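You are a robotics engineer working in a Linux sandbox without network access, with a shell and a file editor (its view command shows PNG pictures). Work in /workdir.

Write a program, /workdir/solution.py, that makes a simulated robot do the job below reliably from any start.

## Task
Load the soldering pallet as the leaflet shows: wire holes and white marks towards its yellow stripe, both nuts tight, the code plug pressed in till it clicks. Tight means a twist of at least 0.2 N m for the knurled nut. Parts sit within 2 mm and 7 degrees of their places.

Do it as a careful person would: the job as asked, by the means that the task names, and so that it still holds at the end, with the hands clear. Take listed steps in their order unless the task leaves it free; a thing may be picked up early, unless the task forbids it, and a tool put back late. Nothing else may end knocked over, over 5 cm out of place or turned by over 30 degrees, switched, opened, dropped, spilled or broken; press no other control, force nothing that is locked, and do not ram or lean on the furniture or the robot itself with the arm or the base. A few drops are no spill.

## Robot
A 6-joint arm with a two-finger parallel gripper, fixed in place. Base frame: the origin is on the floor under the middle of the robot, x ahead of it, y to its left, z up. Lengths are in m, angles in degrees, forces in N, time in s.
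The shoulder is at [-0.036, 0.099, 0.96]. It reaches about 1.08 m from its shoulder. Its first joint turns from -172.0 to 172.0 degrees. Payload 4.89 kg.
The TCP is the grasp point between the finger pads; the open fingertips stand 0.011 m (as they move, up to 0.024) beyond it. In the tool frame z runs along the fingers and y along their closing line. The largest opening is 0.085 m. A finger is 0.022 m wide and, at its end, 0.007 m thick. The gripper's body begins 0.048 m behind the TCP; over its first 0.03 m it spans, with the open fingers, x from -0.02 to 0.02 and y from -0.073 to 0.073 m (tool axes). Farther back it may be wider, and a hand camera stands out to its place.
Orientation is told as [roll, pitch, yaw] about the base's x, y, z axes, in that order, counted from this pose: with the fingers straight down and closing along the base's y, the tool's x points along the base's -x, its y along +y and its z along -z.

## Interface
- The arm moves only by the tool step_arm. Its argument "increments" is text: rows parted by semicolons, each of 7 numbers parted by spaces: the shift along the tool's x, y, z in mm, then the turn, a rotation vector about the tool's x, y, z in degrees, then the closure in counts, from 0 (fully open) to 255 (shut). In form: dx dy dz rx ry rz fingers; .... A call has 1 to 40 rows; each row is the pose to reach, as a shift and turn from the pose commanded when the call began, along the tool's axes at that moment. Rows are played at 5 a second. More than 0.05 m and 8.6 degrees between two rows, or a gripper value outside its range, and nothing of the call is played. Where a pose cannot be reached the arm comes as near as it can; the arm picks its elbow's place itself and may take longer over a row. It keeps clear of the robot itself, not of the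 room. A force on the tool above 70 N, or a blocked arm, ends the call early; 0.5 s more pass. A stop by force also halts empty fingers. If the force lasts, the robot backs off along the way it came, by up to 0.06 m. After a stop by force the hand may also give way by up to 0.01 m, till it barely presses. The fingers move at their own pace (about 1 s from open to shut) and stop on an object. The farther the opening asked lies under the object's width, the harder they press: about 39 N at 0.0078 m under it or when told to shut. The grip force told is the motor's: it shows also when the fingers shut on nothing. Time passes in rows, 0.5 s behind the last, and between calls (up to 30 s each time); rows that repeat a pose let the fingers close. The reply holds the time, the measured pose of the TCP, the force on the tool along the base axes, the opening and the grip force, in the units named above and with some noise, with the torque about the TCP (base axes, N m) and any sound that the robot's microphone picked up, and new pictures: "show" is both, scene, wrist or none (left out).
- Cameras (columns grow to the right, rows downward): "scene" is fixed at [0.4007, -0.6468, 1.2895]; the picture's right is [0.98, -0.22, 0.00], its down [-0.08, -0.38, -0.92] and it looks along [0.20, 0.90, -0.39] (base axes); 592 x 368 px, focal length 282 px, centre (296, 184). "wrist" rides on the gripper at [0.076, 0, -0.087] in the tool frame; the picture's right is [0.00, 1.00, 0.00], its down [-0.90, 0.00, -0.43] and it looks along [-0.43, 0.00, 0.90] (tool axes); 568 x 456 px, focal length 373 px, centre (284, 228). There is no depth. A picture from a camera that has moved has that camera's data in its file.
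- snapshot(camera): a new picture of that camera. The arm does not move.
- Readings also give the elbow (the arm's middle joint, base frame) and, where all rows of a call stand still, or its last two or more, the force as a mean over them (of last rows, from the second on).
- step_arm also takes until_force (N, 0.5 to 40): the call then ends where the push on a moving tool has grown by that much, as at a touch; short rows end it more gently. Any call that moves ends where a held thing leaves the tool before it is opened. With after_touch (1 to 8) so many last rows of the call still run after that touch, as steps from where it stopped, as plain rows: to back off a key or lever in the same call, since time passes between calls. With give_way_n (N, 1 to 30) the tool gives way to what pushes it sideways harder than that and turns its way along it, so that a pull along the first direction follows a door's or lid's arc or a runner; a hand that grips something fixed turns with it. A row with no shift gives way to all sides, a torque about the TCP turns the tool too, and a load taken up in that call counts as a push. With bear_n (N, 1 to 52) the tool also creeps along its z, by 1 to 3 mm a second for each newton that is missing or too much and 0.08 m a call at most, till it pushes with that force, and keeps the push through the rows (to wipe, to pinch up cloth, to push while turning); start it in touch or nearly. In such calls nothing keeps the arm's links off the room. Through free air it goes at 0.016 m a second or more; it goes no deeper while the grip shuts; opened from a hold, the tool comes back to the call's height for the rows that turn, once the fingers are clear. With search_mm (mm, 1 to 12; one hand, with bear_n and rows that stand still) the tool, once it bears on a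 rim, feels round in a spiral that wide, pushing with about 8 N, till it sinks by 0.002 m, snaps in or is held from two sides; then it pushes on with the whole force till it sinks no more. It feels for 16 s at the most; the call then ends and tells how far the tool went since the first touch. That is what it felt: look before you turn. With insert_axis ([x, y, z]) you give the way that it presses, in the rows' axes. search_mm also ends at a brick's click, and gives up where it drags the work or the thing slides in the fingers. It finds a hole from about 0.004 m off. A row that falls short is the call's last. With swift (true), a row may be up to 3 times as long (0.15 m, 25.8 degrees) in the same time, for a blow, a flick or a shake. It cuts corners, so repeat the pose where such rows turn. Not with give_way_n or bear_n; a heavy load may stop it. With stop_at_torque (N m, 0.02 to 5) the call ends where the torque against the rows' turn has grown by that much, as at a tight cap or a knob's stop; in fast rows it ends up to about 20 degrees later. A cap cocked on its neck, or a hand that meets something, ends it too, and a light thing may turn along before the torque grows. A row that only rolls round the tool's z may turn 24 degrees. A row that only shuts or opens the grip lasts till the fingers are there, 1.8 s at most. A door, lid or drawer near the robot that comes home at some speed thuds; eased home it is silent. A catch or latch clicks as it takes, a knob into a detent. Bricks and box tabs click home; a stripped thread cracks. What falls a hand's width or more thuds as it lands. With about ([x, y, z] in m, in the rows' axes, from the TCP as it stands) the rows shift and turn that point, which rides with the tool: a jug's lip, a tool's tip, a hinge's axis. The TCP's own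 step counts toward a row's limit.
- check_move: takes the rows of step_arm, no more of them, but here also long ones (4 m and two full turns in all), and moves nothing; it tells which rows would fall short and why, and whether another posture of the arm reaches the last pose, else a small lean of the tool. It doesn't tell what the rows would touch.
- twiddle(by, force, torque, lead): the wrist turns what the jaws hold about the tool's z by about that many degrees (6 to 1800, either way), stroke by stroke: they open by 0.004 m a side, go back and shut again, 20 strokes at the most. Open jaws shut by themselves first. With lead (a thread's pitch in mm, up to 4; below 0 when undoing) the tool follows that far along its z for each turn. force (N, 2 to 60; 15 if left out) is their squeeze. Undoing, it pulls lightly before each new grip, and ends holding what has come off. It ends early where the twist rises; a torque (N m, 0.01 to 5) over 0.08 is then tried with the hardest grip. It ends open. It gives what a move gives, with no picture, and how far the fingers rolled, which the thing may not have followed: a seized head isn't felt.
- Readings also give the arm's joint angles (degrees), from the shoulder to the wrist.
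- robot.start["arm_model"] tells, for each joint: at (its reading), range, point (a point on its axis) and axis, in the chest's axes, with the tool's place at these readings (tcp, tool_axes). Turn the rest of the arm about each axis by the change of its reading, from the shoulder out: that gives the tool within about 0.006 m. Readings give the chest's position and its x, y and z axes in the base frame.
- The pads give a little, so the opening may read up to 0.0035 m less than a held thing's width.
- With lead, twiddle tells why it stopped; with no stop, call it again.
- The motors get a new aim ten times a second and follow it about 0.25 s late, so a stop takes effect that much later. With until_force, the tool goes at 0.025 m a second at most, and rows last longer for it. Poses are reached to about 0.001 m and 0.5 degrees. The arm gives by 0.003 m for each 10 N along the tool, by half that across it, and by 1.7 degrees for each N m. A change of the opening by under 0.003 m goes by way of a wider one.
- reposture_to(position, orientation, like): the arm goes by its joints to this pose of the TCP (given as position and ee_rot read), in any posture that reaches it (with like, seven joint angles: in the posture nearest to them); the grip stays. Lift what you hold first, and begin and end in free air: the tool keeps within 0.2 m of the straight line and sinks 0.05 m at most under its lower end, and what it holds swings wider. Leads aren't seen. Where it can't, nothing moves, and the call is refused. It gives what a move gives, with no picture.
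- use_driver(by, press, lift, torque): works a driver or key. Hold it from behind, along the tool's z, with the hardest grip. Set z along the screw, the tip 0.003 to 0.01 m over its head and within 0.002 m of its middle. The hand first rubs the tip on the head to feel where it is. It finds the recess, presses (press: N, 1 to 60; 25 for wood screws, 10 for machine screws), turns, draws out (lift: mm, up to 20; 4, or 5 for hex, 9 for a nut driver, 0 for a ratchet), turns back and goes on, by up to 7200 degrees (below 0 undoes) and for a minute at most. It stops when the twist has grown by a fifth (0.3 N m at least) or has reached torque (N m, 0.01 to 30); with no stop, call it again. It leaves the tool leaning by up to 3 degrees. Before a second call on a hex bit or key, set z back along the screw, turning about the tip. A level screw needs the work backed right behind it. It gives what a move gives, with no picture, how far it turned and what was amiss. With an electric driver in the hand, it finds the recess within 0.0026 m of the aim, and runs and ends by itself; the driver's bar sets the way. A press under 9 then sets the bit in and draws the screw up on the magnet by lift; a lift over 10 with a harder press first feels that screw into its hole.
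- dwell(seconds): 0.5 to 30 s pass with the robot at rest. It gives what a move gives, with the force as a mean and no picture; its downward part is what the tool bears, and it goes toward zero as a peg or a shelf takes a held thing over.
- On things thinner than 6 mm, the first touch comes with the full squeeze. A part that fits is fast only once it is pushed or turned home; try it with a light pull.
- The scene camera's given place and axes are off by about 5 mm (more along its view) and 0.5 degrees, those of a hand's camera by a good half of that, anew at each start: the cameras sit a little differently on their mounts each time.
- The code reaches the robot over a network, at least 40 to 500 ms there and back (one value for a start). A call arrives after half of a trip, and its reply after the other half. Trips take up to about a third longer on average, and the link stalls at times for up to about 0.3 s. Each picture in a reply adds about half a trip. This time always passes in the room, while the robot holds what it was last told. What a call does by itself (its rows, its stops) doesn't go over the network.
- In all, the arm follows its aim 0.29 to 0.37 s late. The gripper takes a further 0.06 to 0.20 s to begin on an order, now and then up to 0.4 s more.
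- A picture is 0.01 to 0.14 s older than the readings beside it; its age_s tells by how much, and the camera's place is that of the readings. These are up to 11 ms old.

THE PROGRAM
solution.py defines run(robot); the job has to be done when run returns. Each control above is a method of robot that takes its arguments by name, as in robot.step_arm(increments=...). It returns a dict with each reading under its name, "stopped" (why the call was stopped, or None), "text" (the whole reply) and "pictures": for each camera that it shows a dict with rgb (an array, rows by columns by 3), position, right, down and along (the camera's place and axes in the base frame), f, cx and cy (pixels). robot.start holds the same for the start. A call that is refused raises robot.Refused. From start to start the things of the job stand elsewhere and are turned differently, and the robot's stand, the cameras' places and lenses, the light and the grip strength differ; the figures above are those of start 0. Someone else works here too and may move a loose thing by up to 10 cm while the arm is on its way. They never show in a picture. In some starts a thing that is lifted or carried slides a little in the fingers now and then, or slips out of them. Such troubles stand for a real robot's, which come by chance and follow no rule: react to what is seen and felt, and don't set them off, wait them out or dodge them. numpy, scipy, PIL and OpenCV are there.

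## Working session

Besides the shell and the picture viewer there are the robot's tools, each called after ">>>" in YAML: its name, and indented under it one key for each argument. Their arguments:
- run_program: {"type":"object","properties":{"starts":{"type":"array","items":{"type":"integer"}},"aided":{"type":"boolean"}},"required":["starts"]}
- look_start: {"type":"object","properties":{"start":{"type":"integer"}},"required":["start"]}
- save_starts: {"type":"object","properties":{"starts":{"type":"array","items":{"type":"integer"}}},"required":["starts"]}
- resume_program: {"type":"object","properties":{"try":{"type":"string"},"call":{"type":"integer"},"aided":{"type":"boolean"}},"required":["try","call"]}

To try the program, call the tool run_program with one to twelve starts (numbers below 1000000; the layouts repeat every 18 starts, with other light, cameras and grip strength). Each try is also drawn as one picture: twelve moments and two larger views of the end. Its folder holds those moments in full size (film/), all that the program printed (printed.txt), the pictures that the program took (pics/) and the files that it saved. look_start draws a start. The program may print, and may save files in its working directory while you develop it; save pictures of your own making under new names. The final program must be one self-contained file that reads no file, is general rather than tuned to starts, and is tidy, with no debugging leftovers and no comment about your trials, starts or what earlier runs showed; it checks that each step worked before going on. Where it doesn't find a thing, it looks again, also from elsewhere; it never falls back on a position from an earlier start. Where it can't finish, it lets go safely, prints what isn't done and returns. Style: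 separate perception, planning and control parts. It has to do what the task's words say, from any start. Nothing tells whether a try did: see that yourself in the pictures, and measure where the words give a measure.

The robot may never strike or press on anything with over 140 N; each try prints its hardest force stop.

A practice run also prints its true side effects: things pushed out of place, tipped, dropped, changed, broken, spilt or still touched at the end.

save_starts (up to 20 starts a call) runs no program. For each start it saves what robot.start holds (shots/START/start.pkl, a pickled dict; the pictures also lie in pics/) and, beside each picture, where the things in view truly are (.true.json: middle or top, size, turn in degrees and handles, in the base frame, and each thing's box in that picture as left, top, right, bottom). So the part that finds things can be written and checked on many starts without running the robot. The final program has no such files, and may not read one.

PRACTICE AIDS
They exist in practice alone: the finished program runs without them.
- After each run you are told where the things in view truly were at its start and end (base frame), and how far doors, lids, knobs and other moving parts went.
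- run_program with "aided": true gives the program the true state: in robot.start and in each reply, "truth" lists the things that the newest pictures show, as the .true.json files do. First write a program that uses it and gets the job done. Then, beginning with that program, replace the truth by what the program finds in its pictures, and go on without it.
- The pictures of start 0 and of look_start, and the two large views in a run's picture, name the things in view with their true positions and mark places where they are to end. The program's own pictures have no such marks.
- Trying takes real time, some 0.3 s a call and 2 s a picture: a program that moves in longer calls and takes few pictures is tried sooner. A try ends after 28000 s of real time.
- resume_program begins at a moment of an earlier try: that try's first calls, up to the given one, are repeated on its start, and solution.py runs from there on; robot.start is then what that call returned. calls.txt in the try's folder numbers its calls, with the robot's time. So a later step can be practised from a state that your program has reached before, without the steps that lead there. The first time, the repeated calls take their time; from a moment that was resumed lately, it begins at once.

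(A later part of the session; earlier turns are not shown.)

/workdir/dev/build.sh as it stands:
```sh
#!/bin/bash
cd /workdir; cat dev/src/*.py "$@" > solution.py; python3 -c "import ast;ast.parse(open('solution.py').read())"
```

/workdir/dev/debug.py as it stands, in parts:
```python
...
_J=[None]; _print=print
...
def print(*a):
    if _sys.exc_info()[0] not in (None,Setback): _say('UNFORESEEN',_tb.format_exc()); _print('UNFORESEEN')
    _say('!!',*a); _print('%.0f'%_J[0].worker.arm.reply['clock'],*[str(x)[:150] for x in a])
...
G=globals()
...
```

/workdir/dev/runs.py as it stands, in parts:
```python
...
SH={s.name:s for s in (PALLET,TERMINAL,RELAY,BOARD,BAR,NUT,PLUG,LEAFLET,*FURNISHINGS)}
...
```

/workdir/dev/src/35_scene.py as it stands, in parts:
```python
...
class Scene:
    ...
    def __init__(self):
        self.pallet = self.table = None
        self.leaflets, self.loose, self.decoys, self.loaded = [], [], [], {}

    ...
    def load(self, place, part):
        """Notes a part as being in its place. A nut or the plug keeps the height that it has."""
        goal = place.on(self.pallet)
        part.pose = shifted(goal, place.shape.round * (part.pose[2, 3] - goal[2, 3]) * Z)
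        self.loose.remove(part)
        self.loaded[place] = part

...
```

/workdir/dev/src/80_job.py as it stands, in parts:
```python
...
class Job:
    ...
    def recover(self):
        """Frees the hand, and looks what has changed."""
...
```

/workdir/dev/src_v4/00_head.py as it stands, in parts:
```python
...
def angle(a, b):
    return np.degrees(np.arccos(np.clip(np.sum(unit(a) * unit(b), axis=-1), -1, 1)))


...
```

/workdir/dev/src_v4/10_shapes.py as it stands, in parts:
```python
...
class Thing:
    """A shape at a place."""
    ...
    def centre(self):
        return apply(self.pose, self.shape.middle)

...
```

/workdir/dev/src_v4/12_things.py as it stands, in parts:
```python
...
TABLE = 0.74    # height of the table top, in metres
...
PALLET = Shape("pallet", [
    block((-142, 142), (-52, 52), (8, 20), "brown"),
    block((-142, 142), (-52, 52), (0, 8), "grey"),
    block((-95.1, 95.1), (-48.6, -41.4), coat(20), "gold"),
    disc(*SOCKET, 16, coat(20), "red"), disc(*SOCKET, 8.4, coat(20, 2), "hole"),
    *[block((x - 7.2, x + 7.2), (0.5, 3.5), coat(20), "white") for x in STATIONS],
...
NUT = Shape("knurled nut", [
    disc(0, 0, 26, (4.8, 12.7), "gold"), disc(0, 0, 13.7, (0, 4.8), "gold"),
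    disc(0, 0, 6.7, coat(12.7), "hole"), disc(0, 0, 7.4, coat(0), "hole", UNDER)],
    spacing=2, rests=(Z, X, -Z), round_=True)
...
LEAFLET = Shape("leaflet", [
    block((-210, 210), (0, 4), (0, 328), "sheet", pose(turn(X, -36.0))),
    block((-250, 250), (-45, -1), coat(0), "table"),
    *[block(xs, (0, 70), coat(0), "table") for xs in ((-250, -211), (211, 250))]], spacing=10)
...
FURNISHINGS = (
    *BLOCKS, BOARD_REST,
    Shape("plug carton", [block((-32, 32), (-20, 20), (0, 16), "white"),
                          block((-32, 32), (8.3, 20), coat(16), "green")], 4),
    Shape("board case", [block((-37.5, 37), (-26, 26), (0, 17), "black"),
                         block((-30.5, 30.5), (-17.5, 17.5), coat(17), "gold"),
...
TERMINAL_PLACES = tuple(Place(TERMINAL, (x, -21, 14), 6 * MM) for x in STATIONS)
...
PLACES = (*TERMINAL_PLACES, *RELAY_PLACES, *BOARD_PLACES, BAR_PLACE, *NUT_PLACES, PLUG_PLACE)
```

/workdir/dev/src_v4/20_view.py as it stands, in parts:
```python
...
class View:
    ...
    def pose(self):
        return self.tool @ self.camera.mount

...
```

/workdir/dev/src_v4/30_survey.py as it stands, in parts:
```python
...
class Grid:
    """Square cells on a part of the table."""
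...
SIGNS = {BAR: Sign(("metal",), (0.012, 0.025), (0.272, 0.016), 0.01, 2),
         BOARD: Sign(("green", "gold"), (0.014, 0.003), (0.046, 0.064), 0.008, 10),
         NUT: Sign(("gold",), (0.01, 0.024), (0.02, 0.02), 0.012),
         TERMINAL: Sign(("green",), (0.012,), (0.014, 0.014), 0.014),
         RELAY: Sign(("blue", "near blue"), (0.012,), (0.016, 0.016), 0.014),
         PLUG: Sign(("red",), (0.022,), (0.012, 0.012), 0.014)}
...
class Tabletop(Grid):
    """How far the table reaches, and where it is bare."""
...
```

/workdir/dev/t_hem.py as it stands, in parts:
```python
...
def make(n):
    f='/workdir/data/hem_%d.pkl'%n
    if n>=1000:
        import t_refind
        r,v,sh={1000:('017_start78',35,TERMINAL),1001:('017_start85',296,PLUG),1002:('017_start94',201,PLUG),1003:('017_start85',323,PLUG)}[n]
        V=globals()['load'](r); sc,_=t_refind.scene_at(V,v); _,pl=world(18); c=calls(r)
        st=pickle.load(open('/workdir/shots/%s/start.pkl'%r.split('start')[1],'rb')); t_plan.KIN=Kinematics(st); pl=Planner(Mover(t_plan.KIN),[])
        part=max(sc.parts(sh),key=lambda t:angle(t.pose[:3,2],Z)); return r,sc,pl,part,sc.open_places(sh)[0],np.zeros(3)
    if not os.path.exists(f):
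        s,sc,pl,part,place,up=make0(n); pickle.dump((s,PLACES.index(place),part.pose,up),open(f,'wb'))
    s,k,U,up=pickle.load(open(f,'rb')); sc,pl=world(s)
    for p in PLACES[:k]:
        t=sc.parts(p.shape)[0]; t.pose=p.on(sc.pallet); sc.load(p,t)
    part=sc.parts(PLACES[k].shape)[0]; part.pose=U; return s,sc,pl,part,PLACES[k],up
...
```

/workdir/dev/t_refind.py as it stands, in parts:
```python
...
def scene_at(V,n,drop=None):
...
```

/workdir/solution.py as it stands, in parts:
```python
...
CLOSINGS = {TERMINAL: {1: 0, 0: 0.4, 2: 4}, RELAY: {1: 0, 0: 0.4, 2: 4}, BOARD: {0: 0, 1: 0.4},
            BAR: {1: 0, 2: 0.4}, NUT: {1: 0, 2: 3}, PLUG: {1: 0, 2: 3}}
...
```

>>> run_program:
  starts: [32,35,57,79]
  aided: true

```text
start 32: the program ran to its end; ended at 523 s after 261 calls; force stops 0; side effects: none; picture: runs/019_start32/film.png
truly, at the start (base frame, m): relay board middle [0.55, 0.377, 0.754], turned -90.0 degrees; relay board middle [0.55, 0.297, 0.754], turned 90.0 degrees; relay board middle [0.551, 0.217, 0.754], turned -90.0 degrees; clamp bar middle [0.727, -0.007, 0.746], turned -1.0 degrees; knurled nut middle [0.572, 0.119, 0.761], turned 53.0 degrees; knurled nut middle [0.747, 0.106, 0.761], turned -56.0 degrees; code plug middle [0.464, 0.195, 0.757], turned 28.0 degrees; clamp parts block middle [0.612, 0.074, 0.747], turned -88.0 degrees; plug carton middle [0.492, -0.075, 0.748], turned -85.0 degrees; blue mailer left inner wall middle [0.585, -0.127, 0.741], turned to 0.0 degrees (shut 90.0, open 0.0); blue mailer left wall top middle [0.585, -0.159, 0.741], turned to 0.0 degrees (shut 90.0, open 0.0); board case middle [0.755, -0.09, 0.748], turned -6.0 degrees; blue mailer left outer wall middle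 [0.585, -0.192, 0.741], turned to -0.0 degrees (shut 90.0, open 0.0); blue mailer left front ear middle [0.5, -0.2, 0.741], turned to -0.0 degrees (shut 90.0, open 0.0); blue mailer left back ear middle [0.67, -0.2, 0.741], turned to 0.0 degrees (shut 90.0, open 0.0); small board rest middle [0.55, 0.297, 0.746], turned -90.0 degrees
truly, at the end (base frame, m): screw terminal middle [0.654, 0.285, 0.765], turned -90.0 degrees; relay board middle [0.55, 0.377, 0.754], turned -90.0 degrees; relay board middle [0.55, 0.297, 0.754], turned 90.0 degrees; screw terminal middle [0.654, 0.357, 0.765], turned -90.0 degrees; relay board middle [0.551, 0.217, 0.754], turned -90.0 degrees; clamp bar middle [0.727, -0.007, 0.746], turned -1.0 degrees; knurled nut middle [0.572, 0.119, 0.761], turned 53.0 degrees; knurled nut middle [0.747, 0.106, 0.761], turned -56.0 degrees; code plug middle [0.713, 0.163, 0.766], turned 69.0 degrees; soldering pallet middle [0.675, 0.285, 0.766], turned -90.0 degrees; small board rest middle [0.55, 0.297, 0.746], turned -90.0 degrees; leaflet middle [0.895, 0.236, 0.873], turned -92.0 degrees; flat parts block middle [0.61, 0.506, 0.744], turned -88.0 degrees; clamp parts block middle [0.612, 0.074, 0.747], turned -88.0 degrees
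truly, parts that move: blue mailer left inner wall turns from 90 (shut) to 0 (open) degrees: 0 at the start, 0 to 0 on the way, 0 at the end; blue mailer left wall top turns from 90 (shut) to 0 (open) degrees: 0 at the start, 0 to 0 on the way, 0 at the end; blue mailer left outer wall turns from 90 (shut) to 0 (open) degrees: -0 at the start, -0 to -0 on the way, -0 at the end; blue mailer left front ear turns from 90 (shut) to 0 (open) degrees: -0 at the start, -0 to -0 on the way, -0 at the end; blue mailer left back ear turns from 90 (shut) to 0 (open) degrees: 0 at the start, 0 to 0 on the way, 0 at the end; blue mailer left lid wing turns from 90 (shut) to 0 (open) degrees: 0 at the start, 0 to 0 on the way, 0 at the end; blue mailer back wall turns from 90 (shut) to 0 (open) degrees: -0 at the start, -0 to -0 on the way, -0 at the end
428 Setback: the code plug has slipped out of the fingers.
523 Not done: a screw terminal is not in its place; a relay is not in its place; a relay is not in its place; a relay is not in its place; a board is not 
523 cpu 64 s, 72 views, 273 MB

start 35: the program ran to its end; ended at 584 s after 233 calls; force stops 0; side effects: none; picture: runs/019_start35/film.png
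truly, at the start (base frame, m): screw terminal middle [0.516, 0.583, 0.751], turned 88.0 degrees; cube relay middle [0.708, 0.593, 0.748], turned -12.0 degrees; relay board middle [0.601, 0.511, 0.754], turned -95.0 degrees; screw terminal middle [0.523, 0.665, 0.751], turned -17.0 degrees; cube relay middle [0.764, 0.644, 0.748], turned -176.0 degrees; relay board middle [0.594, 0.431, 0.754], turned 85.0 degrees; screw terminal middle [0.84, 0.42, 0.751], turned 12.0 degrees; cube relay middle [0.819, 0.584, 0.751], turned -1.0 degrees; relay board middle [0.587, 0.352, 0.754], turned -95.0 degrees; clamp bar middle [0.567, 0.123, 0.761], turned -87.0 degrees; knurled nut middle [0.595, 0.317, 0.749], turned -173.0 degrees; knurled nut middle [0.516, 0.409, 0.746], turned 71.0 degrees; code plug middle [0.728, 0.049, 0.757], turned 94.0 degrees; small board rest middle [0.594, 0.431, 0.746], turned -95.0 degrees; plug carton middle [0.542, 0.075, 0.748], turned -85.0 degrees; clamp parts block middle [0.674, 0.218, 0.747], turned -93.0 degrees
truly, at the end (base frame, m): screw terminal middle [0.516, 0.583, 0.751], turned 88.0 degrees; cube relay middle [0.74, 0.435, 0.765], turned -90.0 degrees; relay board middle [0.601, 0.511, 0.754], turned -95.0 degrees; screw terminal middle [0.523, 0.665, 0.751], turned -17.0 degrees; cube relay middle [0.74, 0.507, 0.765], turned -90.0 degrees; relay board middle [0.594, 0.431, 0.754], turned 85.0 degrees; screw terminal middle [0.84, 0.42, 0.751], turned 12.0 degrees; cube relay middle [0.819, 0.584, 0.751], turned -1.0 degrees; relay board middle [0.587, 0.352, 0.754], turned -95.0 degrees; clamp bar middle [0.567, 0.123, 0.761], turned -87.0 degrees; knurled nut middle [0.595, 0.317, 0.749], turned -173.0 degrees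; knurled nut middle [0.516, 0.409, 0.746], turned 71.0 degrees; code plug middle [0.763, 0.313, 0.766], turned 16.0 degrees; soldering pallet middle [0.725, 0.435, 0.766], turned -90.0 degrees; small board rest middle [0.594, 0.431, 0.746], turned -95.0 degrees; flat parts block middle [0.655, 0.657, 0.744], turned -90.0 degrees
truly, parts that move: blue mailer left inner wall turns from 90 (shut) to 0 (open) degrees: 0 at the start, 0 to 0 on the way, -0 at the end; blue mailer left back ear turns from 90 (shut) to 0 (open) degrees: 0 at the start, 0 to 0 on the way, 0 at the end
466 Setback: the code plug has slipped out of the fingers.
584 Not done: a screw terminal is not in its place; a screw terminal is not in its place; a screw terminal is not in its place; a relay is not in its plac
584 cpu 66 s, 66 views, 297 MB

start 57: the program ran to its end; ended at 378 s after 179 calls; force stops 0; side effects: none; picture: runs/019_start57/film.png
truly, at the start (base frame, m): relay board middle [0.466, 0.514, 0.754], turned -90.0 degrees; relay board middle [0.466, 0.434, 0.754], turned 90.0 degrees; cube relay middle [0.757, 0.518, 0.751], turned -154.0 degrees; relay board middle [0.466, 0.354, 0.754], turned -90.0 degrees; clamp bar middle [0.643, 0.072, 0.756], turned 65.0 degrees; knurled nut middle [0.669, 0.245, 0.752], turned 5.0 degrees; knurled nut middle [0.541, 0.252, 0.746], turned 95.0 degrees; code plug middle [0.709, 0.29, 0.757], turned -27.0 degrees; clamp parts block middle [0.57, 0.186, 0.747], turned -89.0 degrees; plug carton middle [0.442, 0.075, 0.748], turned -85.0 degrees; blue mailer left inner wall middle [0.535, 0.023, 0.742], turned to -0.0 degrees (shut 90.0, open 0.0); blue mailer left wall top middle [0.535, -0.009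, 0.742], turned to 0.0 degrees (shut 90.0, open 0.0); board case middle [0.705, 0.06, 0.748], turned -6.0 degrees; blue mailer left outer wall middle [0.535, -0.042, 0.742], turned to -0.0 degrees (shut 90.0, open 0.0); small board rest middle [0.466, 0.434, 0.746], turned -90.0 degrees; blue mailer left front ear middle [0.45, -0.05, 0.742], turned to -0.0 degrees (shut 90.0, open 0.0)
truly, at the end (base frame, m): cube relay middle [0.64, 0.507, 0.765], turned -90.0 degrees; relay board middle [0.466, 0.514, 0.754], turned -90.0 degrees; screw terminal middle [0.538, 0.526, 0.751], turned 92.0 degrees; relay board middle [0.466, 0.434, 0.754], turned 90.0 degrees; cube relay middle [0.757, 0.518, 0.751], turned -154.0 degrees; relay board middle [0.466, 0.354, 0.754], turned -90.0 degrees; clamp bar middle [0.643, 0.072, 0.756], turned 65.0 degrees; knurled nut middle [0.669, 0.245, 0.752], turned 5.0 degrees; knurled nut middle [0.541, 0.252, 0.746], turned 95.0 degrees; code plug middle [0.663, 0.313, 0.766], turned -1.0 degrees; soldering pallet middle [0.625, 0.435, 0.766], turned -90.0 degrees; small board rest middle [0.466, 0.434, 0.746], turned -90.0 degrees; flat parts block middle [0.555, 0.657, 0.744], turned -90.0 degrees; leaflet middle [0.901, 0.385, 0.873], turned -88.0 degrees; clamp parts block middle [0.57, 0.186, 0.747], turned -89.0 degrees
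truly, parts that move: blue mailer left inner wall turns from 90 (shut) to 0 (open) degrees: -0 at the start, -0 to -0 on the way, -0 at the end; blue mailer left wall top turns from 90 (shut) to 0 (open) degrees: 0 at the start, 0 to 0 on the way, 0 at the end; blue mailer left outer wall turns from 90 (shut) to 0 (open) degrees: -0 at the start, -0 to -0 on the way, -0 at the end; blue mailer left front ear turns from 90 (shut) to 0 (open) degrees: -0 at the start, -0 to -0 on the way, -0 at the end; blue mailer left back ear turns from 90 (shut) to 0 (open) degrees: 0 at the start, 0 to 0 on the way, 0 at the end; blue mailer left lid wing turns from 90 (shut) to 0 (open) degrees: 0 at the start, 0 to 0 on the way, 0 at the end
285 Setback: the code plug has slipped out of the fingers.
378 Not done: a screw terminal is not in its place; a screw terminal is not in its place; a screw terminal is not in its place; a relay is not in its plac
378 cpu 54 s, 54 views, 289 MB

start 79: the program ran to its end; ended at 445 s after 198 calls; force stops 0; side effects: none; picture: runs/019_start79/film.png
truly, at the start (base frame, m): screw terminal middle [0.591, 0.626, 0.746], turned -25.0 degrees; cube relay middle [0.727, 0.507, 0.759], turned 116.0 degrees; relay board middle [0.596, 0.42, 0.754], turned -104.0 degrees; screw terminal middle [0.693, 0.568, 0.759], turned 69.0 degrees; cube relay middle [0.795, 0.537, 0.751], turned -152.0 degrees; relay board middle [0.576, 0.342, 0.754], turned 76.0 degrees; screw terminal middle [0.809, 0.318, 0.751], turned -49.0 degrees; cube relay middle [0.526, 0.602, 0.751], turned 69.0 degrees; relay board middle [0.556, 0.265, 0.754], turned -104.0 degrees; clamp bar middle [0.516, 0.425, 0.749], turned 76.0 degrees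; knurled nut middle [0.648, 0.015, 0.746], turned -18.0 degrees; knurled nut middle [0.821, 0.361, 0.746], turned 102.0 degrees; small board rest middle [0.576, 0.342, 0.746], turned -104.0 degrees; plug carton middle [0.542, -0.025, 0.748], turned -85.0 degrees; clamp parts block middle [0.675, 0.11, 0.747], turned -90.0 degrees
truly, at the end (base frame, m): screw terminal middle [0.704, 0.407, 0.765], turned -90.0 degrees; cube relay middle [0.727, 0.507, 0.759], turned 116.0 degrees; relay board middle [0.596, 0.42, 0.754], turned -104.0 degrees; screw terminal middle [0.693, 0.568, 0.759], turned 69.0 degrees; cube relay middle [0.795, 0.537, 0.751], turned -152.0 degrees; relay board middle [0.576, 0.342, 0.754], turned 76.0 degrees; screw terminal middle [0.809, 0.318, 0.751], turned -49.0 degrees; cube relay middle [0.526, 0.602, 0.751], turned 69.0 degrees; relay board middle [0.556, 0.265, 0.754], turned -104.0 degrees; clamp bar middle [0.516, 0.425, 0.749], turned 76.0 degrees; knurled nut middle [0.648, 0.015, 0.746], turned -18.0 degrees; knurled nut middle [0.821, 0.361, 0.746], turned 102.0 degrees; code plug middle [0.763, 0.213, 0.766], turned -38.0 degrees; soldering pallet middle [0.725, 0.335, 0.766], turned -90.0 degrees; small board rest middle [0.576, 0.342, 0.746], turned -104.0 degrees; flat parts block middle [0.659, 0.552, 0.744], turned -92.0 degrees
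truly, parts that move: blue mailer left inner wall turns from 90 (shut) to 0 (open) degrees: 0 at the start, 0 to 0 on the way, 0 at the end; blue mailer left wall top turns from 90 (shut) to 0 (open) degrees: 0 at the start, 0 to 0 on the way, 0 at the end
340 Setback: the code plug has slipped out of the fingers.
444 Not done: a screw terminal is not in its place; a screw terminal is not in its place; a relay is not in its place; a relay is not in its place; a rela
444 cpu 58 s, 60 views, 272 MB
```

```bash
cd /workdir; for s in 32 35 57 79; do echo "== $s"; grep "pick\|!!\|FAULT\|UNFORE\|KEY\|STOP\|lifted\|identify code" runs/019_start$s/log.txt | cut -c1-165 | grep -v "Not done\|cpu"; done
```

```text
== 32
    84  pick A90  c17.8 w22 tip(-16.6 -0.1 11.0) tilt 15>15 play 2/7
   106  lifted gap 22.0 grip 20
   134  pick A0  c3.5 w23 tip(0.0 5.4 8.8) tilt 53>38 play 7/7
   154  lifted gap 22.8 grip 20
   186  pick D  c1.3 w12 tip(0.0 0.0 8.3) tilt 2>0 play 7/4
   204  lifted gap 12.5 grip 20
   242  pick A90  c16.1 w22 tip(0.9 1.6 11.0) tilt 30>30 play 2/7
   262  lifted gap 22.0 grip 21
   287  pick A10  c3.5 w23 tip(0.0 4.6 7.2) tilt 45>35 play 7/7
   306  lifted gap 22.8 grip 20
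   338  pick D  c1.3 w12 tip(0.0 0.0 8.3) tilt 0>0 play 7/4
   358  lifted gap 12.2 grip 19
   401 identify code plug v[52, 53, 54] lead 0.29 e0.70 a0.68 at (-210.9 -90.1 16.1) tilt 0  true:(0.1 0.0 -0.9) tilt 0/0 yaw 28.0/-72.0
   401  pick D  c0.3 w15 tip(-0.0 0.0 17.1) tilt 0>0 play 7/4
   420  lifted gap 14.8 grip 21
   426 FAULT dropped plug
   428 !! Setback: the code plug has slipped out of the fingers.
   463 identify code plug v[63, 64, 65] lead 0.46 e0.71 a0.83 at (18.3 -150.2 16.8) tilt 0  true:(-0.5 -0.2 -0.2) tilt 0/0 yaw -24.0/-151.8
   463  pick D  c0.7 w15 tip(8.0 0.0 18.4) tilt 0>0 play 7/4
   486  lifted gap 14.7 grip 20
   504   KEY heard snap
== 35
    97  pick A90  c17.0 w22 tip(-9.1 2.2 11.0) tilt 45>35 play 7/7
   140  lifted gap 21.9 grip 29
   172  pick A10  c2.8 w16 tip(0.0 -0.0 8.4) tilt 37>43 play 7/7
   195  lifted gap 15.4 grip 30
   228  pick D  c1.1 w19 tip(0.0 -0.1 9.4) tilt 0>0 play 7/4
   247  lifted gap 18.8 grip 31
   296  pick A20  c54.0 w19 tip(2.2 -0.1 9.0) tilt 15>55 play 7/7
   320  lifted gap 18.7 grip 33
   357  pick D  c1.1 w19 tip(0.0 -0.1 9.4) tilt 0>0 play 7/4
   377  lifted gap 18.8 grip 33
   436 identify code plug v[46, 47, 48] lead 0.35 e0.83 a0.73 at (3.3 -386.1 16.7) tilt 0  true:(0.4 0.1 -0.3) tilt 0/0 yaw 94.0/-137.6
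   436  pick D  c0.3 w15 tip(-0.0 0.0 17.1) tilt 0>0 play 7/4
   457  lifted gap 15.0 grip 32
   464 FAULT dropped plug
   466 !! Setback: the code plug has slipped out of the fingers.
   511 identify code plug v[57, 58, 59] lead 0.40 e0.71 a0.88 at (17.7 -157.3 16.9) tilt 0  true:(-0.4 -0.5 -0.1) tilt 0/0 yaw 83.0/37.2
   511  pick D  c0.6 w15 tip(-4.0 0.0 19.8) tilt 0>0 play 7/4
   539  lifted gap 14.8 grip 34
   560   KEY heard snap
== 57
    85  pick A90  c13.4 w22 tip(1.7 4.0 11.0) tilt 0>0 play 7/7
   118  lifted gap 21.7 grip 42
   144  pick A15  c3.0 w19 tip(1.1 -0.1 8.9) tilt 22>52 play 7/7
   160  lifted gap 19.0 grip 42
   190  pick D  c1.1 w19 tip(0.0 -0.1 9.4) tilt 0>0 play 7/4
   207  lifted gap 19.1 grip 42
   257 identify code plug v[34, 35, 36] lead 0.40 e0.75 a0.83 at (84.3 -144.4 16.3) tilt 0  true:(0.3 0.6 -0.7) tilt 0/0 yaw -27.0/-10.9
   257  pick D  c0.3 w15 tip(-0.0 0.0 17.1) tilt 0>0 play 7/4
   277  lifted gap 15.1 grip 27
   282 FAULT dropped plug
   285 !! Setback: the code plug has slipped out of the fingers.
   321 identify code plug v[45, 46, 47] lead 0.39 e0.75 a0.67 at (18.4 -157.9 16.5) tilt 0  true:(0.3 0.1 -0.5) tilt 0/0 yaw 26.0/-40.9
   321  pick D  c0.4 w15 tip(-4.0 0.0 17.1) tilt 0>0 play 7/4
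   342  lifted gap 14.8 grip 28
   359   KEY heard snap
== 79
   107  pick A90  c13.3 w22 tip(-8.0 2.3 11.0) tilt 0>0 play 2/7
   136  lifted gap 21.7 grip 24
   181  pick A15  c3.9 w23 tip(0.0 -1.0 8.7) tilt 22>52 play 7/7
   202  lifted gap 22.7 grip 23
   235  pick D  c1.3 w12 tip(0.0 0.0 8.3) tilt 0>0 play 7/4
   258  lifted gap 12.2 grip 20
   310 identify code plug v[40, 41, 42] lead 0.43 e0.79 a0.77 at (-25.7 -367.1 16.5) tilt 0  true:(0.4 -0.2 -0.5) tilt 0/0 yaw -123.0/14.5
   310  pick D  c0.3 w15 tip(-0.0 0.0 17.1) tilt 0>0 play 7/4
   332  lifted gap 14.9 grip 16
   337 FAULT dropped plug
   340 !! Setback: the code plug has slipped out of the fingers.
   380 identify code plug v[51, 52, 53] lead 0.31 e0.71 a0.80 at (17.9 -157.3 16.8) tilt 0  true:(-0.2 -0.3 -0.2) tilt 0/0 yaw -121.0/14.8
   380  pick D  c0.6 w15 tip(4.0 0.0 19.8) tilt 0>0 play 7/4
   403  lifted gap 14.8 grip 18
   423   KEY heard snap
```

```bash
cd /workdir/dev; export OMP_NUM_THREADS=1 OPENBLAS_NUM_THREADS=1; sed -n 8,25p src/40_kin.py; for s in 85 94 78; do echo $s; done; awk '$2>1428 && $2<1440' ../runs/017_start85/calls.txt; echo; awk '$2>1433 && $2<1445' ../runs/017_start94/calls.txt; echo;  awk '$2>205 && $2<214' ../runs/017_start78/calls.txt; python3 - <<'E'
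import pickle
for s in (85,94,78):
    st=pickle.load(open('/workdir/shots/%d/start.pkl'%s,'rb')); print(list(st), str(st['arm_model'])[:200])
E
```

```text
class Kinematics:
    """Closed-form inverse kinematics of the arm, elbow up, from the robot's own arm model."""

    def __init__(self, start):
        model = start["arm_model"]
        joints = [0, 1, 3, 4, 5, 6]
        points = np.array(model["point"])[joints] + start["chest position"]
        side = unit(model["axis"][1])
        self.limits = np.array(model["range"], float)[joints]
        self.shoulder = points[0]
        self.upper, self.fore = (np.linalg.norm(np.cross(points[i + 1] - points[i], side))
                                 for i in (1, 2))
        self.elbow_offset = (points[2] - points[0]) @ side
        self.wrist_offset = (points[4] - points[0]) @ side
        self.wrist_link = abs((points[5] - points[4]) @ unit(model["axis"][5]))
        tcp = np.array(model["tcp"]) + start["chest position"]
        self.tool_length = (tcp - points[4]) @ unit(model["axis"][6])

85
94
78
706 1428.7 s step_arm
707 1429.6 s step_arm
708 1430.5 s step_arm
709 1432.3 s step_arm
710 1434.6 s step_arm
711 1435.5 s step_arm
712 1439.6 s step_arm

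697 1433.9 s step_arm
698 1435.3 s step_arm
699 1436.4 s step_arm
700 1437.4 s step_arm
701 1439.5 s step_arm
702 1441.9 s step_arm
703 1443.0 s step_arm

77 207.0 s step_arm
78 208.3 s step_arm
79 210.8 s step_arm
['stopped', 'text', 'clock', 'position', 'ee_rot', 'wrist_force', 'wrist_torque', 'finger_gap', 'grip_force', 'joint angles', 'elbow', 'chest position', 'chest axes', 'pictures', 'arm_model'] {'at': [-5.55, 4.5, 0.0, 102.28, 106.76, 90.02, -5.53], 'range': [[-170.0, 170.0], [-95.0, 112.0], [0.0, 0.0], [2.0, 164.0], [-66.0, 273.0], [-170.0, 170.0], [-175.0, 175.0]], 'point': [[0.06, 0.0, 0.
['stopped', 'text', 'clock', 'position', 'ee_rot', 'wrist_force', 'wrist_torque', 'finger_gap', 'grip_force', 'joint angles', 'elbow', 'chest position', 'chest axes', 'pictures', 'arm_model'] {'at': [-17.85, -0.07, 0.0, 111.38, 111.33, 90.02, -17.88], 'range': [[-170.0, 170.0], [-95.0, 112.0], [0.0, 0.0], [2.0, 164.0], [-66.0, 273.0], [-170.0, 170.0], [-175.0, 175.0]], 'point': [[0.06, 0.0
['stopped', 'text', 'clock', 'position', 'ee_rot', 'wrist_force', 'wrist_torque', 'finger_gap', 'grip_force', 'joint angles', 'elbow', 'chest position', 'chest axes', 'pictures', 'arm_model'] {'at': [46.21, -6.32, 0.0, 116.44, 110.13, 89.99, 46.16], 'range': [[-170.0, 170.0], [-95.0, 112.0], [0.0, 0.0], [2.0, 164.0], [-66.0, 273.0], [-170.0, 170.0], [-175.0, 175.0]], 'point': [[0.06, 0.0, 
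```

```bash
cd /workdir/dev; export OMP_NUM_THREADS=1 OPENBLAS_NUM_THREADS=1; cat > mkresume.py <<'E'
# usage: mkresume.py run view call  -> resume.py, a harness that restores the belief logged at that view
from runs import *
import base64,zlib,t_refind
r,n=sys.argv[1],int(sys.argv[2]); V=load(r); sc,cam=t_refind.scene_at(V,n)
st=pickle.load(open('/workdir/shots/%s/start.pkl'%r.split('start')[1],'rb'))
D=dict(model=st['arm_model'],cam=list(map(float,st['pictures']['scene']['position'])),pallet=sc.pallet.pose.tolist(),leaf=[t.pose.tolist() for t in sc.leaflets],
 loose=[(t.shape.name,t.pose.tolist()) for t in sc.loose if t.shape.name!=sys.argv[3] or t.centre[2]<TABLE+.03 and angle(t.pose[:3,2],Z)<20 and sys.argv[3]!='code plug'],loaded=[(PLACES.index(p),t.pose.tolist()) for p,t in sc.loaded.items()],
 mount=cam.mount.tolist(),gains=np.asarray(cam.gains).tolist(),light=float(cam.table_light),low=list(map(float,sc.table.low)),high=list(map(float,sc.table.high)),
 bare=base64.b64encode(zlib.compress(sc.table.bare.astype(np.uint8).tobytes())).decode(),extent=base64.b64encode(zlib.compress(sc.table.extent.astype(np.uint8).tobytes())).decode(),shape=sc.table.bare.shape,focus=list(map(float,V[n]['tool'][:3,3])),pl=sys.argv[3])
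open('resume.py','w').write('''

import base64 as _b64, zlib as _zl
_D=%r
_run0=run
def run(robot):
    robot.start.setdefault('arm_model',_D['model']); robot.start['pictures']={'scene':{'position':_D['cam']}}; _run0(robot)
def _setup(robot):
    _CAP[0]=robot.start['clock']+900; j=_J[0]; sc=j.scene; SH={s.name:s for s in (*SIGNS,*FURNISHINGS)}; A=np.array
    sc.pallet=Thing(PALLET,A(_D['pallet'])); sc.leaflets=[Thing(LEAFLET,A(T)) for T in _D['leaf']]; sc.loose=[Thing(SH[n],A(T),1.5) for n,T in _D['loose']]
    sc.loaded={PLACES[i]:Thing(PLACES[i].shape,A(T),1.5,PLACES[i].shape is NUT) for i,T in _D['loaded']}
    c=j.worker.camera; c.mount=A(_D['mount']); c.gains=A(_D['gains']); c.table_light=_D['light']
    tb=Tabletop.__new__(Tabletop); Grid.__init__(tb,A(_D['low']),A(_D['high']))
    for k in ('bare','extent'): setattr(tb,k,np.frombuffer(_zl.decompress(_b64.b64decode(_D[k])),np.uint8).reshape(_D['shape']).copy())
    sc.table=tb; j.focus=A(robot.start['position']); j.sweeps=1
    if _D['pl']=='screw terminal': G['STAGES']=(TERMINAL_PLACES,)
    j.recover()
'''%D)
print([t[0] for t in D['loose']],len(D['loaded']))
E
python3 mkresume.py 017_start94 201 'code plug'; cd ..; dev/build.sh dev/debug.py dev/resume.py
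```

```text
['clamp parts block', 'flat parts block', 'board rest', 'plug carton', 'board case'] 12
```

>>> resume_program:
  try: "017_start94"
  call: 701
  aided: true

```text
start 94: the program ran to its end; ended at 1646 s after 84 calls; force stops 0; side effects: none; picture: runs/020_start94/film.png
truly, at the start (base frame, m): relay board middle [0.51, 0.553, 0.754], turned -88.0 degrees; relay board middle [0.512, 0.473, 0.754], turned 92.0 degrees; relay board middle [0.515, 0.393, 0.754], turned -88.0 degrees; clamp bar middle [0.581, 0.238, 0.761], turned 0.0 degrees; knurled nut middle [0.745, 0.183, 0.746], turned 115.0 degrees; blue mailer left wall top middle [0.535, -0.009, 0.741], turned to 0.0 degrees (shut 90.0, open 0.0); blue mailer left outer wall middle [0.535, -0.042, 0.741], turned to -0.0 degrees (shut 90.0, open 0.0); blue mailer left inner wall middle [0.535, 0.023, 0.741], turned to 0.0 degrees (shut 90.0, open 0.0); blue mailer left back ear middle [0.62, -0.05, 0.741], turned to 0.0 degrees (shut 90.0, open 0.0); blue mailer left front ear middle [0.45, -0.05, 0.741], turned to -0.0 degrees (shut 90.0, open 0.0); plug carton middle [0.442, 0.075, 0.748], turned -85.0 degrees; blue mailer middle [0.535, -0.165, 0.741], turned -90.0 degrees; board case middle [0.705, 0.06, 0.748], turned -6.0 degrees; blue mailer back wall middle [0.621, -0.165, 0.741], turned to -0.0 degrees (shut 90.0, open 0.0); blue mailer left lid wing middle [0.706, -0.061, 0.741], turned to 0.0 degrees (shut 90.0, open 0.0); blue mailer front wall middle [0.449, -0.165, 0.741], turned to 0.0 degrees (shut 90.0, open 0.0)
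truly, at the end (base frame, m): screw terminal middle [0.604, 0.507, 0.765], turned -90.0 degrees; relay board middle [0.625, 0.435, 0.772], turned -90.0 degrees; cube relay middle [0.64, 0.434, 0.765], turned -90.0 degrees; relay board middle [0.625, 0.507, 0.772], turned -91.0 degrees; cube relay middle [0.64, 0.506, 0.765], turned -91.0 degrees; relay board middle [0.624, 0.363, 0.772], turned -90.0 degrees; clamp bar middle [0.62, 0.434, 0.778], turned 90.0 degrees; knurled nut middle [0.619, 0.311, 0.791], turned 135.0 degrees; code plug middle [0.662, 0.312, 0.766], turned -142.0 degrees; soldering pallet middle [0.625, 0.435, 0.766], turned -90.0 degrees; small board rest middle [0.512, 0.473, 0.746], turned -88.0 degrees; leaflet middle [0.871, 0.439, 0.873], turned -90.0 degrees; flat parts block middle [0.555, 0.657, 0.744], turned -90.0 degrees; clamp parts block middle [0.575, 0.21, 0.747], turned -90.0 degrees
truly, parts that move: blue mailer left wall top turns from 90 (shut) to 0 (open) degrees: 0 at the start, 0 to 0 on the way, 0 at the end; blue mailer left outer wall turns from 90 (shut) to 0 (open) degrees: -0 at the start, -0 to -0 on the way, -0 at the end; blue mailer left inner wall turns from 90 (shut) to 0 (open) degrees: 0 at the start, 0 to 0 on the way, 0 at the end; blue mailer left back ear turns from 90 (shut) to 0 (open) degrees: 0 at the start, 0 to 0 on the way, 0 at the end; blue mailer left front ear turns from 90 (shut) to 0 (open) degrees: -0 at the start, -0 to -0 on the way, -0 at the end; blue mailer back wall turns from 90 (shut) to 0 (open) degrees: -0 at the start, -0 to -0 on the way, -0 at the end; blue mailer left lid wing turns from 90 (shut) to 0 (open) degrees: 0 at the start, 0 to 0 on the way, 0 at the end; blue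 mailer front wall turns from 90 (shut) to 0 (open) degrees: 0 at the start, 0 to 0 on the way, 0 at the end
1646 The pallet is loaded.
1646 cpu 55 s, 23 views, 171 MB
```

```bash
cd /workdir/dev; export OMP_NUM_THREADS=1 OPENBLAS_NUM_THREADS=1; cut -c1-170 ../runs/020_start94/log.txt; python3 mkresume.py 017_start85 296 'code plug'; cd ..; dev/build.sh dev/debug.py dev/resume.py
```

```text
  1462 stock v2-5 plug:1.55 missing []
  1477   pallet moved (-0.2 0.4 -0.0) [0.0 0.0 0.0]
  1477  in place knurled nut v[6, 7, 8] e0.81 a0.81 w0.58 (-0.0 0.1 -0.7) [1.0 0.5 4.1]  true:(-0.1 -0.1 -0.1) tilt 0/0 yaw 135.0/-90.4
  1491 identify code plug v[9, 10, 11] lead 0.25 e0.75 a0.79 at (23.0 -165.0 7.6) tilt 89  true:(0.7 -0.1 -0.4) tilt 90/89 yaw -90.0/-89.9
  1491  pick A90  c10.9 w33 tip(-4.7 4.0 16.6) tilt 1>0 play 7/7
  1536  lifted gap 34.0 grip 34
  1538  in hand v13 e0.59 a0.70 moved (-0.0 -0.1 -0.8) [-0.0 -0.0 0.0] gap 34.0  true:(0.1 -0.0 1.0) tilt 89/90 yaw -89.0/-44.8
  1545   touch set_down  F[0.5, -0.8, -0.3] gap 34.0 short 9.1 
  1546  let go  F[-1.1, 0.3, 0.3] gap 34.0
  1565 identify code plug v[14, 15, 16] lead 0.32 e0.71 a0.77 at (20.9 -220.2 22.3) tilt 90  true:(0.7 -0.3 -0.7) tilt 90/90 yaw -90.0/-89.5
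  1565  pick D  c4.4 w15 tip(2.5 0.0 24.9) tilt 45>45 play 7/4
  1603  lifted gap 14.7 grip 22
  1608  in hand v18 e0.48 a0.64 moved (-0.6 -0.0 0.6) [-0.0 0.0 -0.0] gap 14.7  true:(0.6 0.6 -1.2) tilt 2/0 yaw -142.0/-60.2
  1613  in hand v19 e0.40 a0.80 moved (-0.7 -0.0 0.6) [-0.0 0.0 -0.0] gap 14.7  true:(-0.2 0.7 -0.9) tilt 2/0 yaw -142.0/-60.2
  1616  over off(1.1 0.2 13.8) [0.1 0.0 0.2] F[-0.2, 0.1, 0.0] gap 14.7
  1618   touch touch_down off(1.5 0.4 7.4) [0.1 -0.3 0.1] F[1.3, 1.6, -2.4] gap 14.7 short 10.5 
  1620   bear (8,) off(1.4 0.6 5.3) [0.2 -0.0 0.1] F[1.0, 0.1, 6.4] gap 14.7 None 
  1621   bear (12,) off(1.2 0.5 4.3) [0.1 0.2 0.1] F[0.3, 0.2, 10.6] gap 14.7 None 
  1623   KEY heard snap
  1623   bear (16,) off(1.3 0.6 1.1) [0.1 0.4 0.1] F[-0.2, 2.7, 14.1] gap 14.7 None heard: snap
  1625   eased off(1.5 -0.2 1.0) [0.5 -0.2 -0.1] F[4.8, 1.9, -1.7] gap 14.7
  1625  let go off(1.5 -0.2 1.0) [0.5 -0.2 -0.1] F[4.8, 1.9, -1.7] gap 14.7
  1643  in place code plug v[20, 21, 22] e0.84 a0.86 w0.69 (-0.7 0.8 1.1) [2.9 2.8 17.3]  true:(-0.2 0.6 -0.9) tilt 3/0 yaw -142.0/-90.4
  1646 !! The pallet is loaded.
  1646 !! cpu 55 s, 23 views, 171 MB
['clamp parts block', 'flat parts block', 'board rest', 'plug carton', 'board case'] 12
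```

>>> resume_program:
  try: "017_start85"
  call: 710
  aided: true

```text
start 85: the program ran to its end; ended at 1617 s after 72 calls; force stops 0; side effects: none; picture: runs/021_start85/film.png
truly, at the start (base frame, m): relay board middle [0.485, 0.465, 0.754], turned -90.0 degrees; relay board middle [0.485, 0.385, 0.754], turned 90.0 degrees; cube relay middle [0.729, 0.367, 0.751], turned 173.0 degrees; relay board middle [0.485, 0.305, 0.754], turned -90.0 degrees; clamp bar middle [0.583, 0.194, 0.761], turned 5.0 degrees; knurled nut middle [0.489, 0.064, 0.746], turned -56.0 degrees; clamp parts block middle [0.58, 0.166, 0.747], turned -85.0 degrees; blue mailer left inner wall middle [0.535, -0.027, 0.741], turned to 0.0 degrees (shut 90.0, open 0.0); board case middle [0.705, 0.01, 0.748], turned -6.0 degrees; plug carton middle [0.442, 0.025, 0.748], turned -85.0 degrees; blue mailer left wall top middle [0.535, -0.059, 0.741], turned to 0.0 degrees (shut 90.0, open 0.0); blue mailer left outer wall middle [0.535, -0.092, 0.741], turned to -0.0 degrees (shut 90.0, open 0.0); blue mailer left back ear middle [0.62, -0.1, 0.741], turned to 0.0 degrees (shut 90.0, open 0.0); blue mailer left front ear middle [0.45, -0.1, 0.741], turned to -0.0 degrees (shut 90.0, open 0.0); blue mailer left lid wing middle [0.706, -0.111, 0.741], turned to 0.0 degrees (shut 90.0, open 0.0); soldering pallet middle [0.625, 0.385, 0.766], turned -90.0 degrees
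truly, at the end (base frame, m): cube relay middle [0.64, 0.457, 0.765], turned -90.0 degrees; relay board middle [0.625, 0.313, 0.772], turned -90.0 degrees; relay board middle [0.625, 0.385, 0.772], turned -90.0 degrees; cube relay middle [0.639, 0.385, 0.765], turned -90.0 degrees; relay board middle [0.625, 0.457, 0.772], turned -90.0 degrees; clamp bar middle [0.62, 0.385, 0.778], turned 90.0 degrees; knurled nut middle [0.62, 0.261, 0.791], turned -59.0 degrees; code plug middle [0.663, 0.262, 0.767], turned -33.0 degrees; soldering pallet middle [0.625, 0.385, 0.766], turned -90.0 degrees; small board rest middle [0.485, 0.385, 0.746], turned -90.0 degrees; leaflet middle [0.866, 0.376, 0.873], turned -89.0 degrees; flat parts block middle [0.555, 0.607, 0.744], turned -90.0 degrees; clamp parts block middle [0.58, 0.166, 0.747], turned -85.0 degrees
truly, parts that move: blue mailer left inner wall turns from 90 (shut) to 0 (open) degrees: 0 at the start, 0 to 0 on the way, 0 at the end; blue mailer left wall top turns from 90 (shut) to 0 (open) degrees: 0 at the start, 0 to 0 on the way, 0 at the end; blue mailer left outer wall turns from 90 (shut) to 0 (open) degrees: -0 at the start, -0 to -0 on the way, -0 at the end; blue mailer left back ear turns from 90 (shut) to 0 (open) degrees: 0 at the start, 0 to 0 on the way, 0 at the end; blue mailer left front ear turns from 90 (shut) to 0 (open) degrees: -0 at the start, -0 to -0 on the way, -0 at the end; blue mailer left lid wing turns from 90 (shut) to 0 (open) degrees: 0 at the start, 0 to 0 on the way, 0 at the end; blue mailer back wall turns from 90 (shut) to 0 (open) degrees: -0 at the start, -0 to -0 on the way, -0 at the end; blue mailer front wall turns from 90 (shut) to 0 (open) degrees: 0 at the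 start, 0 to 0 on the way, 0 at the end
1617 The pallet is loaded.
1617 cpu 54 s, 20 views, 173 MB
```

```bash
cd /workdir; grep "pick\|!!\|KEY\|STOP" runs/021_start85/log.txt | cut -c1-140; dev/build.sh; (cd dev; python3 lint.py); grep -c "truth\|_say\|pickle" solution.py
```

```text
  1467  pick A90  c11.3 w15 tip(-3.0 0.0 6.4) tilt 0>0 play 7/7
  1542  pick D  c3.9 w15 tip(3.8 0.0 20.8) tilt 51>38 play 7/4
  1599   KEY heard snap
  1617 !! The pallet is loaded.
  1617 !! cpu 54 s, 20 views, 173 MB
unused globals ['FRONT', 'run']
unused methods/attrs []
unknown attrs ['CELL']
long lines 0 of 2631
0
```

>>> run_program:
  starts: [116,124]

```text
start 116: the program ran to its end; ended at 1495 s after 603 calls; force stops 0; side effects: none; picture: runs/022_start116/film.png
truly, at the start (base frame, m): screw terminal middle [0.586, 0.705, 0.759], turned 132.0 degrees; cube relay middle [0.516, 0.474, 0.751], turned -57.0 degrees; relay board middle [0.607, 0.564, 0.754], turned -96.0 degrees; screw terminal middle [0.758, 0.665, 0.754], turned -172.0 degrees; cube relay middle [0.831, 0.481, 0.751], turned 12.0 degrees; relay board middle [0.598, 0.484, 0.754], turned 84.0 degrees; screw terminal middle [0.524, 0.71, 0.751], turned 89.0 degrees; cube relay middle [0.831, 0.607, 0.751], turned 119.0 degrees; relay board middle [0.59, 0.404, 0.754], turned -96.0 degrees; clamp bar middle [0.693, 0.299, 0.761], turned 0.0 degrees; knurled nut middle [0.633, 0.368, 0.746], turned 50.0 degrees; knurled nut middle [0.789, 0.201, 0.75], turned 117.0 degrees; code plug middle [0.599, 0.148, 0.757], turned -168.0 degrees; plug carton middle [0.542, 0.125, 0.748], turned -85.0 degrees; blue mailer left inner wall middle [0.635, 0.073, 0.741], turned to 0.0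 degrees (shut 90.0, open 0.0); blue mailer left wall top middle [0.635, 0.041, 0.741], turned to 0.0 degrees (shut 90.0, open 0.0)
truly, at the end (base frame, m): cube relay middle [0.739, 0.484, 0.765], turned -90.0 degrees; relay board middle [0.724, 0.412, 0.772], turned -90.0 degrees; cube relay middle [0.739, 0.556, 0.765], turned -90.0 degrees; relay board middle [0.724, 0.557, 0.772], turned -90.0 degrees; screw terminal middle [0.703, 0.556, 0.765], turned -90.0 degrees; relay board middle [0.724, 0.485, 0.772], turned -90.0 degrees; clamp bar middle [0.72, 0.485, 0.778], turned 90.0 degrees; knurled nut middle [0.719, 0.609, 0.791], turned -89.0 degrees; knurled nut middle [0.719, 0.361, 0.791], turned -132.0 degrees; code plug middle [0.762, 0.362, 0.766], turned -114.0 degrees; soldering pallet middle [0.724, 0.485, 0.766], turned -90.0 degrees; small board rest middle [0.598, 0.484, 0.746], turned -96.0 degrees; flat parts block middle [0.651, 0.709, 0.744], turned -94.0 degrees; leaflet middle [1.008, 0.485, 0.873], turned -92.0 degrees; clamp parts block middle [0.657, 0.262, 0.747], turned -91.0 degrees
truly, parts that move: blue mailer left inner wall turns from 90 (shut) to 0 (open) degrees: 0 at the start, 0 to 0 on the way, 0 at the end; blue mailer left wall top turns from 90 (shut) to 0 (open) degrees: 0 at the start, 0 to 0 on the way, 0 at the end
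Setback: the screw terminal is no longer where it was.
Setback: the pallet wasn't found.
Setback: the pallet wasn't found.
The pallet is loaded.

start 124: the program ran to its end; ended at 1415 s after 631 calls; force stops 0; side effects: none; picture: runs/022_start124/film.png
truly, at the start (base frame, m): screw terminal middle [0.588, 0.409, 0.751], turned -175.0 degrees; cube relay middle [0.772, 0.321, 0.751], turned -129.0 degrees; relay board middle [0.493, 0.429, 0.754], turned -85.0 degrees; relay board middle [0.499, 0.35, 0.754], turned 95.0 degrees; screw terminal middle [0.783, 0.452, 0.751], turned -71.0 degrees; relay board middle [0.506, 0.27, 0.754], turned -85.0 degrees; clamp bar middle [0.526, 0.224, 0.761], turned 91.0 degrees; knurled nut middle [0.713, 0.093, 0.746], turned 36.0 degrees; knurled nut middle [0.613, 0.085, 0.746], turned -131.0 degrees; code plug middle [0.588, 0.25, 0.757], turned -102.0 degrees; clamp parts block middle [0.625, 0.16, 0.747], turned -90.0 degrees; plug carton middle [0.492, 0.025, 0.748], turned -85.0 degrees; blue mailer left inner wall middle [0.585, -0.027, 0.741], turned to 0.0 degrees (shut 90.0, open 0.0); small board rest middle [0.499, 0.35, 0.746], turned -85.0 degrees; blue mailer left wall top middle [0.585, -0.059, 0.741], turned to 0.0 degrees (shut 90.0, open 0.0); blue mailer left outer wall middle [0.585, -0.092, 0.741], turned to -0.0 degrees (shut 90.0, open 0.0)
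truly, at the end (base frame, m): relay board middle [0.674, 0.455, 0.772], turned -90.0 degrees; cube relay middle [0.689, 0.455, 0.765], turned -90.0 degrees; relay board middle [0.673, 0.383, 0.772], turned -90.0 degrees; cube relay middle [0.688, 0.383, 0.765], turned -90.0 degrees; relay board middle [0.673, 0.311, 0.772], turned -90.0 degrees; clamp bar middle [0.669, 0.382, 0.778], turned 90.0 degrees; knurled nut middle [0.668, 0.259, 0.791], turned -56.0 degrees; code plug middle [0.71, 0.261, 0.767], turned -140.0 degrees; soldering pallet middle [0.673, 0.383, 0.766], turned -90.0 degrees; leaflet middle [0.926, 0.388, 0.873], turned -85.0 degrees; small board rest middle [0.499, 0.349, 0.746], turned -85.0 degrees; flat parts block middle [0.58, 0.597, 0.744], turned -91.0 degrees; clamp parts block middle [0.625, 0.16, 0.747], turned -90.0 degrees
truly, parts that move: blue mailer left inner wall turns from 90 (shut) to 0 (open) degrees: 0 at the start, 0 to 0 on the way, 0 at the end; blue mailer left wall top turns from 90 (shut) to 0 (open) degrees: 0 at the start, 0 to 0 on the way, 0 at the end; blue mailer left outer wall turns from 90 (shut) to 0 (open) degrees: -0 at the start, -0 to -0 on the way, -0 at the end; blue mailer left front ear turns from 90 (shut) to 0 (open) degrees: -0 at the start, -0 to -0 on the way, -0 at the end; blue mailer left back ear turns from 90 (shut) to 0 (open) degrees: 0 at the start, 0 to 0 on the way, 0 at the end; blue mailer left lid wing turns from 90 (shut) to 0 (open) degrees: 0 at the start, 0 to 0 on the way, 0 at the end
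Setback: the screw terminal is no longer where it was.
Setback: the clamp bar has slipped out of the fingers.
The pallet is loaded.
```

```bash
cd /workdir; ls runs/022_start116/pics | grep wrist.png | sort -n | head -50 | tr '\n' ' '; sed -n '/^def find_standing/,/^def /p' dev/src/30_survey.py; cat runs/022_start116/pics/$(ls runs/022_start116/pics | grep wrist.json | sort -n | sed -n 2p)
```

```text
000_wrist.png 003_wrist.png 006_wrist.png 008_wrist.png 011_wrist.png 013_wrist.png 016_wrist.png 018_wrist.png 021_wrist.png 023_wrist.png 026_wrist.png 029_wrist.png 031_wrist.png 034_wrist.png 037_wrist.png 041_wrist.png 044_wrist.png 047_wrist.png 050_wrist.png 057_wrist.png 060_wrist.png 062_wrist.png 065_wrist.png 067_wrist.png 069_wrist.png 072_wrist.png 074_wrist.png 077_wrist.png 079_wrist.png 093_wrist.png 096_wrist.png 103_wrist.png 106_wrist.png 108_wrist.png 111_wrist.png 113_wrist.png 124_wrist.png 127_wrist.png 134_wrist.png 136_wrist.png 139_wrist.png 141_wrist.png 144_wrist.png 154_wrist.png 161_wrist.png 164_wrist.png 166_wrist.png 168_wrist.png 181_wrist.png 184_wrist.png def find_standing(shape, chart, screens=(), area=1):
    """The fit of a large thing that stands on the table, within that area; or None."""
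    paints = np.unique(shape.spots.paints[shape.spots.areas > 1e-5])
    layer, size = chart.layer(paints, shape.bulk.high) * area, np.ptp(shape.bulk.outline, axis=0)
    places = [T for T in chart.patches(layer, size, 10 * MM, 6, 8, apart=0.15)
              if all(thing.depth(T[None, :3, 3] + 2 * MM * Z) < 0 for thing in screens)]
    fits = [stand(shape, [T, T @ pose(turn(Z, 180.0))], chart.views, screens=screens)
            for T in places[:4]]
    return max((fit for fit in fits if fit.score > 0.5), key=lambda fit: fit.score, default=None)


def find_leaflet(views, point):
{"position": [0.429, 0.3303, 1.2294], "right": [0.0039, 1.0, -0.0037], "down": [0.8887, -0.0017, 0.4583], "along": [0.4583, -0.0051, -0.8887], "f": 373.4, "cx": 284.0, "cy": 228.0, "age_s": 0.028}
```

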